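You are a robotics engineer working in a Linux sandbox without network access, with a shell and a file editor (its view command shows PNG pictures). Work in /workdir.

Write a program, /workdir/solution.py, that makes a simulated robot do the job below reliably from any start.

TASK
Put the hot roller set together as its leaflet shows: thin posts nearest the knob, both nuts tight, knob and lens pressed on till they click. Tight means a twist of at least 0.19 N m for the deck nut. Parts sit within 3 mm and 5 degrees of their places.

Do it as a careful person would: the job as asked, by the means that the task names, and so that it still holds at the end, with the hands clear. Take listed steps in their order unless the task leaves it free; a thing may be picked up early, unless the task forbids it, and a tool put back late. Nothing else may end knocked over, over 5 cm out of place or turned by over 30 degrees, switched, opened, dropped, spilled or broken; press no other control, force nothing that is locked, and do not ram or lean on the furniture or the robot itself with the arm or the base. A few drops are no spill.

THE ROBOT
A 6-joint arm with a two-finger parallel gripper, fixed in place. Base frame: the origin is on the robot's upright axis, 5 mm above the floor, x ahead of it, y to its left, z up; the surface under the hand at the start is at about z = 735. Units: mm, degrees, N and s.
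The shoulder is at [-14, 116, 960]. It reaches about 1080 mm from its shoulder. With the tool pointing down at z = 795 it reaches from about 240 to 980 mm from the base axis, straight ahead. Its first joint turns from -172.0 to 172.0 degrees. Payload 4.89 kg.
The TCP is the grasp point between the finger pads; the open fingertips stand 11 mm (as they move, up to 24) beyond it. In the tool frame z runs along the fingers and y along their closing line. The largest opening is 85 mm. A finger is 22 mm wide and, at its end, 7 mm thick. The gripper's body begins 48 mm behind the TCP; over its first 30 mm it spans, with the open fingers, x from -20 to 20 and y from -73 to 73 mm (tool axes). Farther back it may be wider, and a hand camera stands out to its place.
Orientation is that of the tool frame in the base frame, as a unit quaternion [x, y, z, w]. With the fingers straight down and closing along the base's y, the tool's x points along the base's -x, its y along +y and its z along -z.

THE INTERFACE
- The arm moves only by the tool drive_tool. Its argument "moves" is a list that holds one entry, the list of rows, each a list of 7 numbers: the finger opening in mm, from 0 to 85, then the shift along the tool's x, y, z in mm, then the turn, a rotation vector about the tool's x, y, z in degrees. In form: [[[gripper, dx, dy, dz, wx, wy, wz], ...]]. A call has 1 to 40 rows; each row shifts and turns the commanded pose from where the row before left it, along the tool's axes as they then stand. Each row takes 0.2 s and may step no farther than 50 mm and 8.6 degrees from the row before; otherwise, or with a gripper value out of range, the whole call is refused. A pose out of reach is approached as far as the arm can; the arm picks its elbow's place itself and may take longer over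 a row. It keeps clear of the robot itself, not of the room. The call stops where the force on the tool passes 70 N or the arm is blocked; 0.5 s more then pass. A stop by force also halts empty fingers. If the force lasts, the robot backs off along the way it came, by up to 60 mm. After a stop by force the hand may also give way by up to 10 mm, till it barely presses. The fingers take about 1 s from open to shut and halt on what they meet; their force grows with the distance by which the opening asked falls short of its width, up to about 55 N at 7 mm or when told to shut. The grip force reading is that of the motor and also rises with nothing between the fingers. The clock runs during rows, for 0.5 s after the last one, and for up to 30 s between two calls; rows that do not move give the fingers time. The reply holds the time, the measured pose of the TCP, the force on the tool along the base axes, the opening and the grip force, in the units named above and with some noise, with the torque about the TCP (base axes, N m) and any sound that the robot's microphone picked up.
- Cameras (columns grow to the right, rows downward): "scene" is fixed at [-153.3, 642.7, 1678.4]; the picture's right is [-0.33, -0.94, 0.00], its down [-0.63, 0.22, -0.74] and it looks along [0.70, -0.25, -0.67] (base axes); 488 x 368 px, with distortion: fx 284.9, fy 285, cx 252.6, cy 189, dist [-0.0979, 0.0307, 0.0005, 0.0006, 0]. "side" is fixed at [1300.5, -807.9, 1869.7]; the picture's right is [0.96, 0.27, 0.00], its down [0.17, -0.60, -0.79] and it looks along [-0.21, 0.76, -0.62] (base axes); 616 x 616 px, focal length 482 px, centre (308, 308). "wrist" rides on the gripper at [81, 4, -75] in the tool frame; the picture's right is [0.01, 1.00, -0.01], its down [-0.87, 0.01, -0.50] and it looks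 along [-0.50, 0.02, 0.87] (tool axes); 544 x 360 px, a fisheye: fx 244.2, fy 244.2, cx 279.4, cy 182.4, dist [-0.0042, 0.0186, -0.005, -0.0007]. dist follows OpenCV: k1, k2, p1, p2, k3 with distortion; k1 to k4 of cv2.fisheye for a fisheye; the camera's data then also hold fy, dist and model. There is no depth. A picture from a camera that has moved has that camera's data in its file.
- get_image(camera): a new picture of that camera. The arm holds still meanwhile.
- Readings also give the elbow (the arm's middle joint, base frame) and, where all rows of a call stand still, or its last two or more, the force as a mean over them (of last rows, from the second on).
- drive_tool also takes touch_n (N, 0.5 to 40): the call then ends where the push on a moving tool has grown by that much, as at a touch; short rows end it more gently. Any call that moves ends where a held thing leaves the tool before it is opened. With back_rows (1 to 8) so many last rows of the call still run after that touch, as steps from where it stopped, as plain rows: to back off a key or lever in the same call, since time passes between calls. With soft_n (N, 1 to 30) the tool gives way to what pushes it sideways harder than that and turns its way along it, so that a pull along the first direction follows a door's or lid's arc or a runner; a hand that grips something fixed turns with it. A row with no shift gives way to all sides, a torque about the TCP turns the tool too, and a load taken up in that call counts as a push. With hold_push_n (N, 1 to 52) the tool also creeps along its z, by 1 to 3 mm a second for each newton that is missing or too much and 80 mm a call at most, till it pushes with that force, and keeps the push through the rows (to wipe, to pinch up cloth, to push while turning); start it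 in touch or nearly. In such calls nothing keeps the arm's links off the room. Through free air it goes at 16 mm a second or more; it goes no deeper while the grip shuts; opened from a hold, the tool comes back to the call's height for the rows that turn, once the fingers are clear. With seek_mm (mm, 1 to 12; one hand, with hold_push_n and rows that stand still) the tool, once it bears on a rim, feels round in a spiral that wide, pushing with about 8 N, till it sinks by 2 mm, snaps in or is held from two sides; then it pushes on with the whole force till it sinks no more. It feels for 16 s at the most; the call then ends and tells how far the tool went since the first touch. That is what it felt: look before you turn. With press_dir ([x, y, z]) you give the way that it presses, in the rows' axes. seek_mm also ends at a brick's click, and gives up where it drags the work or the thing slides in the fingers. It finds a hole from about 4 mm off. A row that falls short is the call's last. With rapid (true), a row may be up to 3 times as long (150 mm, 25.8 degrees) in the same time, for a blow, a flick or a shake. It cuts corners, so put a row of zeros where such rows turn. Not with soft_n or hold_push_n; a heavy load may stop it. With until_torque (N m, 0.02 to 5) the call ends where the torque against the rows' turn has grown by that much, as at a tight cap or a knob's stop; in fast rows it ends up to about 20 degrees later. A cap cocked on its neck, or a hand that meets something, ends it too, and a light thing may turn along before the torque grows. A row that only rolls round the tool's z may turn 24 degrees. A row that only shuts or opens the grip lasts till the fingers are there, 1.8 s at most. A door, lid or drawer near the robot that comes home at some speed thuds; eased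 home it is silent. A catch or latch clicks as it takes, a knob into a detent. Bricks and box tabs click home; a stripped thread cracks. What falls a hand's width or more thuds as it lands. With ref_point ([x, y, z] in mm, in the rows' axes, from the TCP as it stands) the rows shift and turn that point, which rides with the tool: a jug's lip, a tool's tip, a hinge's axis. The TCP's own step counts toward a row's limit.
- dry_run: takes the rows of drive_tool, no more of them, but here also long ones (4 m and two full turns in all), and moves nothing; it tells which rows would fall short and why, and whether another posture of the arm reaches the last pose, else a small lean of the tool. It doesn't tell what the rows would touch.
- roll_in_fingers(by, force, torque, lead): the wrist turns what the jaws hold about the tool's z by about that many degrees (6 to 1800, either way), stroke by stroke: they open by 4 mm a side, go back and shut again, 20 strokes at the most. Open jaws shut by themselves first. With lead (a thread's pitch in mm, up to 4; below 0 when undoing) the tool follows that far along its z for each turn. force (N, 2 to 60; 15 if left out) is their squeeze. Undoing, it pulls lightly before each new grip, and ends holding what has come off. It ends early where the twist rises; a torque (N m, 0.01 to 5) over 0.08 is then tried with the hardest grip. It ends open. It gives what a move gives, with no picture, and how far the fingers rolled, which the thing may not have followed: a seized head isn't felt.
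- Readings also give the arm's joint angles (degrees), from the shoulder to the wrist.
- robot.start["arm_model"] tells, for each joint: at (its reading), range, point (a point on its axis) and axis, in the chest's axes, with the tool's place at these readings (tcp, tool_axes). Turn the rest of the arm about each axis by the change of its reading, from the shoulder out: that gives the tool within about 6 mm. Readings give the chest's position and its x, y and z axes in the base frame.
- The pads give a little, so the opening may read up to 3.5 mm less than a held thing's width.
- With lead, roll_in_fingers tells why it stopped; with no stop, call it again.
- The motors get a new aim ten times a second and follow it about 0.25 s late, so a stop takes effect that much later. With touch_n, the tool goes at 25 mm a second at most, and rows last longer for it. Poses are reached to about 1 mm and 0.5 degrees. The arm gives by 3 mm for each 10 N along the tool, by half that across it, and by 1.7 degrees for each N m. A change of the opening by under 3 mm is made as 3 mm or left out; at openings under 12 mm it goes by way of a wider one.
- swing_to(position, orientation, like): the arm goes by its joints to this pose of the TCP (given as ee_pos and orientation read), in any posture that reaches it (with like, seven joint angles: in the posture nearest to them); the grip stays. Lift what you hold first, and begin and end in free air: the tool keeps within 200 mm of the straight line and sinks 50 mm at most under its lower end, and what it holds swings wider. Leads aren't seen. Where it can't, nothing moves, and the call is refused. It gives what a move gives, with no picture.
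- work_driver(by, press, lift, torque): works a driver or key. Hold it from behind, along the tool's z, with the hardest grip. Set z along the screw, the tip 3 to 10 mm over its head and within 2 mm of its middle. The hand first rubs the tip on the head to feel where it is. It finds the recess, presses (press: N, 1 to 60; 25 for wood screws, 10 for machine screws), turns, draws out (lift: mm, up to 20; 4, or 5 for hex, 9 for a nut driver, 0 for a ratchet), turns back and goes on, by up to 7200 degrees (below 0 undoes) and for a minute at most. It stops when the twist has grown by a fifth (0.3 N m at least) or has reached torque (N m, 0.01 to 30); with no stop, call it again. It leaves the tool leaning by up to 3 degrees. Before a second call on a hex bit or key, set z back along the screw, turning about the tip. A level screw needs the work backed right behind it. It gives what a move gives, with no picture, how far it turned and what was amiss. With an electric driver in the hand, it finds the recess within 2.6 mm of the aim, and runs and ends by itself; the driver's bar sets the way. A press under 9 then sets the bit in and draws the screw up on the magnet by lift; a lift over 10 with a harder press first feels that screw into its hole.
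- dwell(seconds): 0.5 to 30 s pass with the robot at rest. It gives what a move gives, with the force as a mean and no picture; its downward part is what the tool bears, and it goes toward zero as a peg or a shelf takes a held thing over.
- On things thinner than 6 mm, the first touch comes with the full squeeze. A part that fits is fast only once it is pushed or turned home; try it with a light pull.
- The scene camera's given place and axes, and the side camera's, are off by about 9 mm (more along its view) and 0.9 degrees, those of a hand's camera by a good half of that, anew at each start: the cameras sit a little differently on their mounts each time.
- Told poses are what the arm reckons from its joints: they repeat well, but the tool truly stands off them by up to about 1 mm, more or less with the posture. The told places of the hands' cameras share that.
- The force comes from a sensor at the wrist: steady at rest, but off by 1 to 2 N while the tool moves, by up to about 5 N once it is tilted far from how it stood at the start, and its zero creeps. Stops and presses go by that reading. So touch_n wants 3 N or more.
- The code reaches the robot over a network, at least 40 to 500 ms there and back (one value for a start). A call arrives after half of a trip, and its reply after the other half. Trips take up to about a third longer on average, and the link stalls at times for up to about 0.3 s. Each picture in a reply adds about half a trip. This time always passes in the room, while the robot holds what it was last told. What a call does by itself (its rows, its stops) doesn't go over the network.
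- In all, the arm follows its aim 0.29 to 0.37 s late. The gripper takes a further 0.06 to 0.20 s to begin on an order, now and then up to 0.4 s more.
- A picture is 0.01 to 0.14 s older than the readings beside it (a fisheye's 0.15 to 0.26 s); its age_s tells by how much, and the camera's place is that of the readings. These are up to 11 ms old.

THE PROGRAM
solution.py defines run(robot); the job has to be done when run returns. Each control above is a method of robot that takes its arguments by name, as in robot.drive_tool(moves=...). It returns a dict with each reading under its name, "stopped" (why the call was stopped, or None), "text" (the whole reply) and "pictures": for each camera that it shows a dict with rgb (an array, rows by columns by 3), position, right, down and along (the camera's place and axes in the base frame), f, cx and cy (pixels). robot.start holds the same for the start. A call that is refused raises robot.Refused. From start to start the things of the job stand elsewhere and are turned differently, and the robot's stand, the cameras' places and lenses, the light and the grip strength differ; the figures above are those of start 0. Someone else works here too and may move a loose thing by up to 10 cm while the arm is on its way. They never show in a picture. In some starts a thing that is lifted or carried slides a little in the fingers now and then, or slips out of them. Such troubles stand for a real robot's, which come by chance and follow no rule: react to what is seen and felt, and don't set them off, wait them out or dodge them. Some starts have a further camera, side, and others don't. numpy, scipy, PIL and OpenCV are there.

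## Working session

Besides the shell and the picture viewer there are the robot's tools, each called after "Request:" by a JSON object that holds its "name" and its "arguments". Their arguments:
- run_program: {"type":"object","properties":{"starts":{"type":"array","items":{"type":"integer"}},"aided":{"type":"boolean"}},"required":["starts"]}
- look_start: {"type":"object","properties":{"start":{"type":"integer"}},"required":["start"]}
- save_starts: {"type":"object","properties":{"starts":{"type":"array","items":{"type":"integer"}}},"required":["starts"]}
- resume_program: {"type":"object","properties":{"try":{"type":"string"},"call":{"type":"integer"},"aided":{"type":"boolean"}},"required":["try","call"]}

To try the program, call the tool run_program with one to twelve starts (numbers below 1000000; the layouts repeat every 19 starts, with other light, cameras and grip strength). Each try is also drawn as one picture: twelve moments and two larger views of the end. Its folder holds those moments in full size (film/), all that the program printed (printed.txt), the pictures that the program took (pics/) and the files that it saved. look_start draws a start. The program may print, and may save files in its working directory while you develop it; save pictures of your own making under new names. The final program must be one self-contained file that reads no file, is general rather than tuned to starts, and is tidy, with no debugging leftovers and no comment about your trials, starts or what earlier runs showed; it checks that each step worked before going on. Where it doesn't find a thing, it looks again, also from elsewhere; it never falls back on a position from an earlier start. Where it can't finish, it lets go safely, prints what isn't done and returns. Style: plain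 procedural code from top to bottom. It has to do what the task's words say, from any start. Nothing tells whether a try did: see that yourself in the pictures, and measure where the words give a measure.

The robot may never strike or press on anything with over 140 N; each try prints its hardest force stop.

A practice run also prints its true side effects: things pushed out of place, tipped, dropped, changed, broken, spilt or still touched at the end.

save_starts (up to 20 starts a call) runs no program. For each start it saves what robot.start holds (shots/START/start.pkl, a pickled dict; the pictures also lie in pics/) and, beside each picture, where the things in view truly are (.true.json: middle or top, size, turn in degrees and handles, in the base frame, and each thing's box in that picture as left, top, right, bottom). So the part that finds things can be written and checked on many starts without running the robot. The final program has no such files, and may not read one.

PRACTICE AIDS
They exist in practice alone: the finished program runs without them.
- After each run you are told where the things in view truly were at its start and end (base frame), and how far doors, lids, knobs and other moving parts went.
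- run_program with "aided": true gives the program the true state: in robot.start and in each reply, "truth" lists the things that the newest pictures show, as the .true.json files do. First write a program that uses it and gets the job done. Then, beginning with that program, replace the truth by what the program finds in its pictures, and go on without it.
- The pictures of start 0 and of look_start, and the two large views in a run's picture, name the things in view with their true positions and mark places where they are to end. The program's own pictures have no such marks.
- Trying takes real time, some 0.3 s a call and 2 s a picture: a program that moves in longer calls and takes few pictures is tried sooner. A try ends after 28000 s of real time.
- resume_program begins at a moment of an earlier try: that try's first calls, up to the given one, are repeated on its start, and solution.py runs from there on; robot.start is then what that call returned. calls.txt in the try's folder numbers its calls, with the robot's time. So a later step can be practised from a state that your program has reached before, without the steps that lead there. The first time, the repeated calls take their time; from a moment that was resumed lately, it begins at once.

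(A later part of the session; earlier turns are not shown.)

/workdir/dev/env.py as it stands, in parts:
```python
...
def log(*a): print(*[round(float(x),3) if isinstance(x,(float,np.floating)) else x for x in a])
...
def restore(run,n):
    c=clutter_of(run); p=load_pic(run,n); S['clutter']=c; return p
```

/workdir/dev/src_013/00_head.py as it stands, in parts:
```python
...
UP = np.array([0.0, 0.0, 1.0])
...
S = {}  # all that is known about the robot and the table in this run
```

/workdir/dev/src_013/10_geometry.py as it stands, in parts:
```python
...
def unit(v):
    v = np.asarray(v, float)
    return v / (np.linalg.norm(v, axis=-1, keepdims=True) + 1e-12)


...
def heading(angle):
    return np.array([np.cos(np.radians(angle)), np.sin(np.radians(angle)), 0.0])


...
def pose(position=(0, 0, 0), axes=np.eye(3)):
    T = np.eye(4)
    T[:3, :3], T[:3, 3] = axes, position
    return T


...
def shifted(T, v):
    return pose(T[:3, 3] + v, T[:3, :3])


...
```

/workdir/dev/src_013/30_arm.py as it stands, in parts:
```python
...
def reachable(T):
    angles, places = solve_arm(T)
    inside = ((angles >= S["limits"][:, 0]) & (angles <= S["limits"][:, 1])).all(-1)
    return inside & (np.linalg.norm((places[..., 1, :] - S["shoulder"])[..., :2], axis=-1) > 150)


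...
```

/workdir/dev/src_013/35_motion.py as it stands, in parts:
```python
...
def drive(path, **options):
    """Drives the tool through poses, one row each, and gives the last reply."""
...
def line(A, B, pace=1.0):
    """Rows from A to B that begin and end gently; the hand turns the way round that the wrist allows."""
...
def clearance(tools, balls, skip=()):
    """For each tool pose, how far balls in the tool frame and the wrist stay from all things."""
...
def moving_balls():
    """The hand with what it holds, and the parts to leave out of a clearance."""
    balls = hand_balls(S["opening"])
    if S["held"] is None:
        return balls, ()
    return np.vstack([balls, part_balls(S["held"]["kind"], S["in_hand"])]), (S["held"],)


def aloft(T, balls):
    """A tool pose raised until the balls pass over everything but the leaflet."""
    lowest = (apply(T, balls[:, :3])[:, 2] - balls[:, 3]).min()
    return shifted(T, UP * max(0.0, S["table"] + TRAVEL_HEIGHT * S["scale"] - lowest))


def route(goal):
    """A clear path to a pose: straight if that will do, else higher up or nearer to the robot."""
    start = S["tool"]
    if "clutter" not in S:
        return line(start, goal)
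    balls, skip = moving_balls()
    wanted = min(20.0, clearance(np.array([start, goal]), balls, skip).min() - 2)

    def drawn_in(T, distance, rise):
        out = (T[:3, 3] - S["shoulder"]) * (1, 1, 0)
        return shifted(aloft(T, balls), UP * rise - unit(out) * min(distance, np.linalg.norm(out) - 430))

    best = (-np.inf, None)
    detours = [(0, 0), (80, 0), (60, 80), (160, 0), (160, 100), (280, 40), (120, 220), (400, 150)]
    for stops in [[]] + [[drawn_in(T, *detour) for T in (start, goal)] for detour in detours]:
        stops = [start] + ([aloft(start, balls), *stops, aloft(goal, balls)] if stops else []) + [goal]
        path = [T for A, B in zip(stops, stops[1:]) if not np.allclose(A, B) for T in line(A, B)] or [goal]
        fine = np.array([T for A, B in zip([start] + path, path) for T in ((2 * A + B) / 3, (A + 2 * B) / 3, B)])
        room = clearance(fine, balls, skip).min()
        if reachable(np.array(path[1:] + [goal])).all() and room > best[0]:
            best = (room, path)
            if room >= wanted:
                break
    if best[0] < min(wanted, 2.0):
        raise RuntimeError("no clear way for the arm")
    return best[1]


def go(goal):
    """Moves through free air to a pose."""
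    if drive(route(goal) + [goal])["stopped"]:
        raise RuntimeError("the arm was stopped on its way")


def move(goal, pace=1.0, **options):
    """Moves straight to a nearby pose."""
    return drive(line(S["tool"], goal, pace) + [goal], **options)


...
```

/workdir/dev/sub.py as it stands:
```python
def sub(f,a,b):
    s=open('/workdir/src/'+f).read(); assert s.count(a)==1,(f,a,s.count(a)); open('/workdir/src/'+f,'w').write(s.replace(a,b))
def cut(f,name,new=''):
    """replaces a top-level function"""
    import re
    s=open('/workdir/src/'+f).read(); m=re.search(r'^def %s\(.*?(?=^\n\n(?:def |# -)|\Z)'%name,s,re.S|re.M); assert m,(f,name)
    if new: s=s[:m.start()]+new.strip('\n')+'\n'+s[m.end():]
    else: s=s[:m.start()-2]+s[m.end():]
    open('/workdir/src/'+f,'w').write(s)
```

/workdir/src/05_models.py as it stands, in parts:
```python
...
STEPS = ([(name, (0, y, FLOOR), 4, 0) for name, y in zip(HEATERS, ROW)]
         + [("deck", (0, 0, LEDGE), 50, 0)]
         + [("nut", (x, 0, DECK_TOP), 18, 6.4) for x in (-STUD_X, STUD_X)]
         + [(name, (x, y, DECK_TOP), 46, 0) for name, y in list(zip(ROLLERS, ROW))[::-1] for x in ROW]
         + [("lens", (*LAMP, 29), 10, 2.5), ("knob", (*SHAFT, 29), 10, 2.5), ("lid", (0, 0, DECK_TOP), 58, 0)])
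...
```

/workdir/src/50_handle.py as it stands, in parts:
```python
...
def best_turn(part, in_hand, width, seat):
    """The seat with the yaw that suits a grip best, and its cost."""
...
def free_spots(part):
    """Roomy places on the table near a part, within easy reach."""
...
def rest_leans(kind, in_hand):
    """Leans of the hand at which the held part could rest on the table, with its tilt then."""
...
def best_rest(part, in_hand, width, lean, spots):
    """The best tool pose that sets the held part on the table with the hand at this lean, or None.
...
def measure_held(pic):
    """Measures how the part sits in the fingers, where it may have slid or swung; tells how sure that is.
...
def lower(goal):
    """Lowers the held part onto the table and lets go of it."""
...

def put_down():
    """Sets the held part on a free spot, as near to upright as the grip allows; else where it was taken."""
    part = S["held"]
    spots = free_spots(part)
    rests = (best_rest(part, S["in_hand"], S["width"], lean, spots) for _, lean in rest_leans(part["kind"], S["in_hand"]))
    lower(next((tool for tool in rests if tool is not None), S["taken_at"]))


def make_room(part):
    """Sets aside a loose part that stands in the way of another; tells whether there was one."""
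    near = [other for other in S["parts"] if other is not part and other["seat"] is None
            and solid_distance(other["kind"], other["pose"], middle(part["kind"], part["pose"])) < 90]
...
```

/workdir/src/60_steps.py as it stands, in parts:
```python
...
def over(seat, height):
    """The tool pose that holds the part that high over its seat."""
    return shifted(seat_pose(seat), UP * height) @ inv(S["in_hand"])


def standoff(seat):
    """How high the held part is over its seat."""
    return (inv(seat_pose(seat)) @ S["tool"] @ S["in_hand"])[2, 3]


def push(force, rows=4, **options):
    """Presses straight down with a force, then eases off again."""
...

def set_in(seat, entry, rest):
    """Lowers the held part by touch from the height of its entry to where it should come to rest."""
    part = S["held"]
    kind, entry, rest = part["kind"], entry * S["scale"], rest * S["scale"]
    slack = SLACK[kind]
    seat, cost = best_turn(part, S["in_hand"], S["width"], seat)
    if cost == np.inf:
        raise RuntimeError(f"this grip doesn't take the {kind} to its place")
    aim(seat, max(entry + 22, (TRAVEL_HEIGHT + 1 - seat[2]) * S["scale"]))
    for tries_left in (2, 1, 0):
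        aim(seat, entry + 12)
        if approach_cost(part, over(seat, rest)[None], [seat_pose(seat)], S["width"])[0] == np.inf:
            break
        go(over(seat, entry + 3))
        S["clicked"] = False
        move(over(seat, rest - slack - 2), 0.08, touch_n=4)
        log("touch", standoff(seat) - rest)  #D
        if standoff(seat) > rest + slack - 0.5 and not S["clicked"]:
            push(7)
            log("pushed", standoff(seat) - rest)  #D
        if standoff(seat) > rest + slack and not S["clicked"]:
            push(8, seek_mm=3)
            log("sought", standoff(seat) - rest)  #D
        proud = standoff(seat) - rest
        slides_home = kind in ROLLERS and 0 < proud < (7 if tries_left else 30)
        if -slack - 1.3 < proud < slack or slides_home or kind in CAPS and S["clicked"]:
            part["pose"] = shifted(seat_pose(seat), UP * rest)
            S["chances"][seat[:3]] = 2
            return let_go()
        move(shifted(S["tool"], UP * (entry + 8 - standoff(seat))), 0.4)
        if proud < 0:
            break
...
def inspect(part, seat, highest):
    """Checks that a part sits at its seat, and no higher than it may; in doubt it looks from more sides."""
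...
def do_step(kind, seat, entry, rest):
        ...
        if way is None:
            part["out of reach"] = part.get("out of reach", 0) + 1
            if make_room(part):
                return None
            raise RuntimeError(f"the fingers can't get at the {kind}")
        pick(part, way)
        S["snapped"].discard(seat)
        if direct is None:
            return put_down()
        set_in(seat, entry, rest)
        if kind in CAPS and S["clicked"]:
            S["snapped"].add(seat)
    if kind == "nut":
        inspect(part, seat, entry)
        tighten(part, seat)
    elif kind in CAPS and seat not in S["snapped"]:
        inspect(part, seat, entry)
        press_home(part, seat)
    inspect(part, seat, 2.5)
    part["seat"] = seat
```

```bash
cd /workdir && cat > /tmp/e.py <<'E'
exec(open('/workdir/dev/sub.py').read())
cut('35_motion.py','route','''
def route(goal):
    """A clear path to a pose, or None: straight if that will do, else higher up or nearer to the robot."""
    start = S["tool"]
    if "clutter" not in S:
        return line(start, goal)
    balls, skip = moving_balls()
    wanted = min(20.0, clearance(np.array([start, goal]), balls, skip).min() - 2)

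    def way_out(T, distance, rise):
        """Up, then aside if it is cramped there, then towards the robot."""
        shifts = [(0, 0, 0)] + [45 * heading(angle) for angle in range(0, 360, 30)]
        near = np.array([shifted(aloft(T, balls), shift) for shift in shifts])
        aside = near[(np.minimum(clearance(near, balls, skip), 15) + 1000 * reachable(near)).argmax()]
        out = (aside[:3, 3] - S["shoulder"]) * (1, 1, 0)
        return [T, near[0], aside, shifted(aside, UP * rise - unit(out) * min(distance, np.linalg.norm(out) - 430))]

    best = (min(wanted, 2.0), None)
    for detour in (None, (0, 0), (80, 0), (60, 80), (160, 0), (160, 100), (280, 40), (120, 220), (400, 150)):
        stops = way_out(start, *detour) + way_out(goal, *detour)[::-1] if detour else [start, goal]
        path = [T for A, B in zip(stops, stops[1:]) if not np.allclose(A, B) for T in line(A, B)] or [goal]
        fine = np.array([T for A, B in zip([start] + path, path) for T in ((2 * A + B) / 3, (A + 2 * B) / 3, B)])
        room = clearance(fine, balls, skip).min()
        if reachable(np.array(path[1:] + [goal])).all() and room > best[0]:
            best = (room, path)
            if room >= wanted:
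                break
    return best[1]
''')
cut('35_motion.py','go','''
def go(goal):
    """Moves through free air to a pose."""
    path = route(goal)
    if path is None:
        raise RuntimeError("no clear way for the arm")
    if drive(path + [goal])["stopped"]:
        raise RuntimeError("the arm was stopped on its way")
''')
cut('50_handle.py','put_down','''
def put_down():
    """Sets the held part on a free spot, as near to upright as the grip allows; else where it was taken."""
    part = S["held"]
    spots = free_spots(part)
    for _, lean in rest_leans(part["kind"], S["in_hand"]):
        goal = best_rest(part, S["in_hand"], S["width"], lean, spots)
        if goal is not None and route(aloft(goal, moving_balls()[0])) is not None:
            return lower(goal)
    return lower(S["taken_at"])
''')
sub('60_steps.py','''        S["clicked"] = False
        move(over(seat, rest - slack - 2), 0.08, touch_n=4)
        log("touch", standoff(seat) - rest)  #D
        if standoff(seat) > rest + slack - 0.5 and not S["clicked"]:
            push(7)
            log("pushed", standoff(seat) - rest)  #D
        if standoff(seat) > rest + slack and not S["clicked"]:
            push(8, seek_mm=3)
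            log("sought", standoff(seat) - rest)  #D
''','''        sink(seat, rest, slack)
''')
sub('60_steps.py','''def set_in(''','''def sink(seat, rest, slack):
    """Lowers the held part till it bears. If that is on a rim, it is nudged, and then feels for the way in."""
    S["clicked"] = False
    for _ in range(3):
        move(over(seat, rest - slack - 2), 0.08, touch_n=4)
        touched = standoff(seat)
        log("touch", touched - rest)  #D
        if touched < rest + slack - 0.5 or S["clicked"]:
            return
        push(7)
        log("pushed", standoff(seat) - rest)  #D
        if standoff(seat) < rest + 1.5 or S["clicked"]:
            return
        if standoff(seat) > touched - 0.7:
            break
    if standoff(seat) > rest + slack:
        push(8, seek_mm=3)
        log("sought", standoff(seat) - rest)  #D


def set_in(''')
sub('60_steps.py','''    inspect(part, seat, 2.5)
''','''    inspect(part, seat, entry if seat in S["snapped"] else 2.5)
''')
E
python3 /tmp/e.py; cat > /tmp/a.py <<'E'
exec(open('/workdir/dev/env.py').read())
run='014_start35'; p=restore(run,575); measure_held(p); part=S['held']
seat,cost=best_turn(part,S['in_hand'],S['width'],STEPS[-1][1]); goal=over(seat,84*S['scale']); t=time.time(); P=route(goal); print(time.time()-t,len(P),clearance(np.array(P),*moving_balls()).round(0))
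E
python3 /tmp/a.py; grep -h -B1 "AGAIN" runs/014_start*/log.txt | cut -c1-150
```

```text
held lid 0.59 [ 0.22 -0.74 -0.2   0.03  0.45  0.03] tilt 0.5  0.59
0.05075812339782715 16 [-8.  1. 22. 31. 20.  6. 16. 29. 46. 27. 24. 21. 23. 24. 26. 26.]
[456 1135s] INSPECT small roller 0.65 [-0.28  0.32  3.47] 1.4 ERR[-0.55 -0.22  3.94] truetilt 0 
[464 1149s] INSPECT small roller 0.69 [-0.33  0.9   0.39] 0.2 ERR[ 0.72 -0.63  0.87] truetilt 0 AGAIN
```

```bash
cd /workdir && wc -l src/* && cat src/00_head* src/05_models* src/10_geometry*
```

```text
   26 src/00_head.py
   87 src/05_models.py
  115 src/10_geometry.py
  375 src/20_vision.py
  179 src/25_find.py
   81 src/30_arm.py
  155 src/35_motion.py
   81 src/40_survey.py
  254 src/45_search.py
  273 src/50_handle.py
  210 src/60_steps.py
   58 src/90_run.py
 1894 total
"""Puts the hot roller set together in the order of its leaflet.

The hand camera surveys the table and is calibrated on the case. Each part is
then found anew, picked, measured in the fingers, set in by touch and checked.
Lengths are in mm, angles in degrees; poses are 4 x 4 matrices.
"""
import cv2
import numpy as np
from numpy.linalg import inv
from scipy.ndimage import gaussian_filter, map_coordinates
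from scipy.spatial import cKDTree
from scipy.spatial.transform import Rotation

UP = np.array([0.0, 0.0, 1.0])
ROUGH_TABLE_Z = 740.0
TRAVEL_HEIGHT = 115.0
RELEASE = 9.0
GIVE = 0.3
THREAD_LEAD = 1.25
TIGHT = 0.34
TRIES = 12
FIRST_STATIONS = ((470, 36), (470, 0), (470, -36), (770, -26), (770, 0), (770, 26))
MORE_STATIONS = ((430, 54), (430, 18), (430, -18), (430, -54), (640, -42), (640, -14), (640, 14), (640, 42),
                 (800, 36), (800, 12), (800, -12), (800, -36))

S = {}  # all that is known about the robot and the table in this run


# ------------------------------------------------------------- part models
# Shapes at nominal size; the size of the set at hand is measured on the case.
# A solid is (form, x, y, half x, half y, bottom, top, edges). Its edges say what a
# picture is matched on: t top outline, c top crease, b bottom outline, v sides.

def box(x, y, half_x, half_y, bottom, top, edges=""):
    return ("box", x, y, half_x, half_y, bottom, top, edges)


def rod(x, y, radius, bottom, top, edges=""):
    return ("rod", x, y, radius, radius, bottom, top, edges)


def hole(x, y, radius, height):
    return ("hole", x, y, radius, radius, height - 0.01, height, "tc" if height > 2 else "bc")


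PITCH = 54.0
ROW = (-PITCH, 0.0, PITCH)
STUD_X = 104.0
LAMP, SHAFT = (-85.0, -118.0), (80.0, -118.0)
FLOOR, LEDGE, DECK_TOP = 14.0, 28.0, 32.0
LEAFLET_SLOPE = 62.0
HEATERS = {"thin heater": 5.0, "medium heater": 7.0, "thick heater": 9.0}
ROLLERS = {"small roller": (11.0, 5.8, "yellow"), "medium roller": (14.0, 7.9, "pink"),
           "large roller": (17.0, 9.9, "blue")}
COUNTS = {**dict.fromkeys(HEATERS, 1), **dict.fromkeys(ROLLERS, 3), "deck": 1, "nut": 2, "lens": 1, "knob": 1, "lid": 1}

SOLIDS = {
    "case": [box(0, -22, 124.8, 117.7, 4.5, FLOOR, "b"), box(0, -117.7, 124.1, 21.7, FLOOR, 28.6, "t"),
             box(0, -118, 125, 22, 27, 27.8, "c"),
             box(0, 94.4, 124.8, 1.5, FLOOR, 32, "t"), box(0, -94.4, 124.8, 1.5, FLOOR, 32),
             rod(*LAMP, 3.7, 28.6, 37.8, "tv"), rod(*SHAFT, 3, LEDGE, 38)]
    + [box(x, 0, 1.5, 96, FLOOR, 32, "t") for x in (-123.3, 123.3)]
    + [rod(x, 0, r, FLOOR, top) for x in (-STUD_X, STUD_X) for r, top in ((11, LEDGE), (4, 50))]
    + [box(0, y, 75.8, 15.7, FLOOR, 17.8, "bt") for y in ROW],
    "case outline": [box(0, 0, 124.8, 117.7, 4.5, 31, "bt")],
    "deck": [box(0, 0, 119.2, 90.1, 0, 4, "bt")]
    + [hole(x, y, 8.25 + y / 27, 4) for x in ROW for y in ROW] + [hole(x, 0, 4.8, 4) for x in (-STUD_X, STUD_X)]
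    + [box(0, y, 82, 2, 4, 22) for y in (-26, 26)] + [box(0, y, 60, 1.5, 4, 10) for y in (-81, 81)],
    "nut": [rod(0, 0, 13.5, 4, 15, "tcv"), rod(0, 0, 8, 0, 4), hole(0, 0, 4.4, 15), hole(0, 0, 4.4, 0)],
    "lens": [rod(0, 0, 7.9, 0, 11.7, "btv"), rod(0, 0, 4, 11.7, 16), hole(0, 0, 4.2, 0)],
    "knob": [rod(0, 0, 12.8, 0, 17.8, "tcv"), hole(0, 0, 3, 0)],
    "lid": [box(0, 0, 86.2, 86.2, 0, 66, "bt"), rod(0, 0, 10.3, 66, 76, "b"), rod(0, 0, 14, 76, 91.2, "btv")],
    "leaflet": [box(0, 147, 207, 147, -1, 0, "t")],
}
for name, post in HEATERS.items():
    SOLIDS[name] = ([box(0, 0, 71.8, 11.7, 0, 12.7, "tc")] + [rod(x, 0, post, 12.7, 62, "v") for x in ROW]
                    + [rod(x, 0, post - 2, 62, 64, "t") for x in ROW])
for name, (outer, bore, _) in ROLLERS.items():
    SOLIDS[name] = [rod(0, 0, outer - 0.7, 4.3, 54, "bv"), rod(0, 0, outer, 54, 58.3, "bt"), rod(0, 0, outer, 0, 4.3),
                    hole(0, 0, bore, 56.8), hole(0, 0, bore, 1.5)]

COLOURS = {**dict.fromkeys(HEATERS, "plain"), **{name: roller[2] for name, roller in ROLLERS.items()},
           "deck": "light", "nut": "grey", "lens": "red", "knob": "light", "lid": "purple"}
CAPS = ("lens", "knob")
SMALL = ("nut", *CAPS)
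RESTING_TILTS = np.array([0, 90, 137, 180])  # upright, on its side, on its cone, upside down

# The leaflet's steps: (part, its place in the case, how high over that it enters, how high it rests unfastened).
STEPS = ([(name, (0, y, FLOOR), 4, 0) for name, y in zip(HEATERS, ROW)]
         + [("deck", (0, 0, LEDGE), 50, 0)]
         + [("nut", (x, 0, DECK_TOP), 18, 6.4) for x in (-STUD_X, STUD_X)]
         + [(name, (x, y, DECK_TOP), 46, 0) for name, y in list(zip(ROLLERS, ROW))[::-1] for x in ROW]
         + [("lens", (*LAMP, 29), 10, 2.5), ("knob", (*SHAFT, 29), 10, 2.5), ("lid", (0, 0, DECK_TOP), 58, 0)])
SLACK = {**dict.fromkeys(COUNTS, 2.0), "nut": 5.5}  # by how much that resting height may differ

# Colour patches of an upright part, seen from above:
# (colour, wanted or unwanted, height, form, outer half size, inner half size).
PATCHES = {
    "case": [("purple", True, 30, "box", (120, 114), (0, 0)), ("purple", False, 30, "box", (145, 140), (130, 124))],
    "case outline": [("other", True, 30, "box", (120, 114), (0, 0)), ("purple", True, 26, "box", (127, 120), (119, 112)),
                     ("purple", False, 30, "box", (145, 140), (132, 126))],
    "deck": [("light", True, 4, "box", (115, 86), (0, 0)), ("light", False, 4, "box", (136, 107), (123, 94))],
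    "nut": [("grey", True, 13, "rod", 12, 0), ("other", False, 10, "rod", 23, 18)],
    "lens": [("red", True, 8, "rod", 6, 0), ("other", False, 8, "rod", 19, 14)],
    "knob": [("light", True, 18, "rod", 11, 0), ("other", False, 11, "rod", 24, 19)],
    "lid": [("purple", True, 89, "rod", 12, 0), ("purple", False, 88, "rod", 28, 21),
            ("green", False, 70, "rod", 70, 0)],
}
for name in HEATERS:
    PATCHES[name] = [("plain", True, 13, "box", (70, 10), (0, 0)), ("plain", False, 13, "box", (84, 21), (75, 15))]
for name, (outer, bore, _) in ROLLERS.items():
    PATCHES[name] = [("light", True, 58, "rod", outer - 1, bore + 1), ("light", False, 58, "rod", bore - 1.5, 0),
                     ("light", False, 58, "rod", outer + 6, outer + 2.5)]


# ---------------------------------------------------------------- geometry

def unit(v):
    v = np.asarray(v, float)
    return v / (np.linalg.norm(v, axis=-1, keepdims=True) + 1e-12)


def wrap(angle, period=360.0):
    return (angle + period / 2) % period - period / 2


def heading(angle):
    return np.array([np.cos(np.radians(angle)), np.sin(np.radians(angle)), 0.0])


def bearing(v):
    return np.degrees(np.arctan2(v[1], v[0]))


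def turn(axis, angle):
    return Rotation.from_rotvec(unit(axis) * np.radians(angle)).as_matrix()


def tipped(yaw, tilt):
    """Axes whose z is tilted towards yaw."""
    return turn(UP, yaw) @ turn((0, 1, 0), tilt)


def pose(position=(0, 0, 0), axes=np.eye(3)):
    T = np.eye(4)
    T[:3, :3], T[:3, 3] = axes, position
    return T


def flat_pose(x, y, z, yaw=0.0):
    return pose((x, y, z), turn(UP, yaw))


def shifted(T, v):
    return pose(T[:3, 3] + v, T[:3, :3])


def apply(T, points):
    return np.asarray(points, float) @ T[:3, :3].T + T[:3, 3]


def yaw_of(T):
    return bearing(T[:3, 0])


def tilt_of(T):
    return np.degrees(np.arccos(np.clip(T[2, 2], -1, 1)))


def unspun(T):
    """The pose of a round part, spun about its axis so that its y is level."""
    return pose(T[:3, 3], tipped(bearing(T[:3, 2]), tilt_of(T)))


def gap(A, B):
    """Level distance between two poses."""
    return np.linalg.norm(A[:2, 3] - B[:2, 3])


def twist(x):
    """Pose from a shift and a rotation vector."""
    return pose(x[:3], Rotation.from_rotvec(np.radians(x[3:6])).as_matrix())


def untwist(T):
    return np.r_[T[:3, 3], np.degrees(Rotation.from_matrix(T[:3, :3]).as_rotvec())]


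def hand_axes(yaw, lean=0.0):
    """Fingers down, the camera facing along yaw, the fingertips leaning ahead."""
    return tipped(yaw, -lean) @ np.diag([-1.0, 1.0, -1.0])


# ----------------------------------------------------------------- cameras

def camera_pose(pic):
    return pic["told"] @ S["mount_error"] if "tool" in pic else pic["told"]


def lens(pic, c):
    """Pixels of points given in the camera's frame."""
    x, y, z = c[..., 0], c[..., 1], c[..., 2]
    d = pic["dist"]
    if pic["fisheye"]:
        r = np.hypot(x, y) + 1e-9
        t = np.arctan2(r, z)
        t2 = np.minimum(t * t, 2.5)
        k = t * (1 + t2 * (d[0] + t2 * (d[1] + t2 * (d[2] + t2 * d[3])))) / r
        u, v = x * k, y * k
    else:
        a, b = x / np.maximum(z, 1.0), y / np.maximum(z, 1.0)
        r2 = np.minimum(a * a + b * b, 2.0)
        k = 1 + r2 * (d[0] + r2 * d[1])
        u, v = a * k, b * k
    return np.stack([pic["fx"] * u + pic["cx"], pic["fy"] * v + pic["cy"]], -1)


def project(pic, points):
    return lens(pic, apply(inv(camera_pose(pic)), points))


def sample(image, uv):
    """Values of an image at pixels uv; zero outside it."""
    flat = np.clip(uv.reshape(-1, 2), -9, 9999).astype(np.float32)
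    count = len(flat)
    flat = np.concatenate([flat, np.zeros((1024 - count % 1024, 2), np.float32)])
    values = cv2.remap(image, flat.reshape(-1, 1024, 2), None, cv2.INTER_LINEAR)
    return values.reshape((-1,) + image.shape[2:])[:count].reshape(uv.shape[:-1] + image.shape[2:])
```

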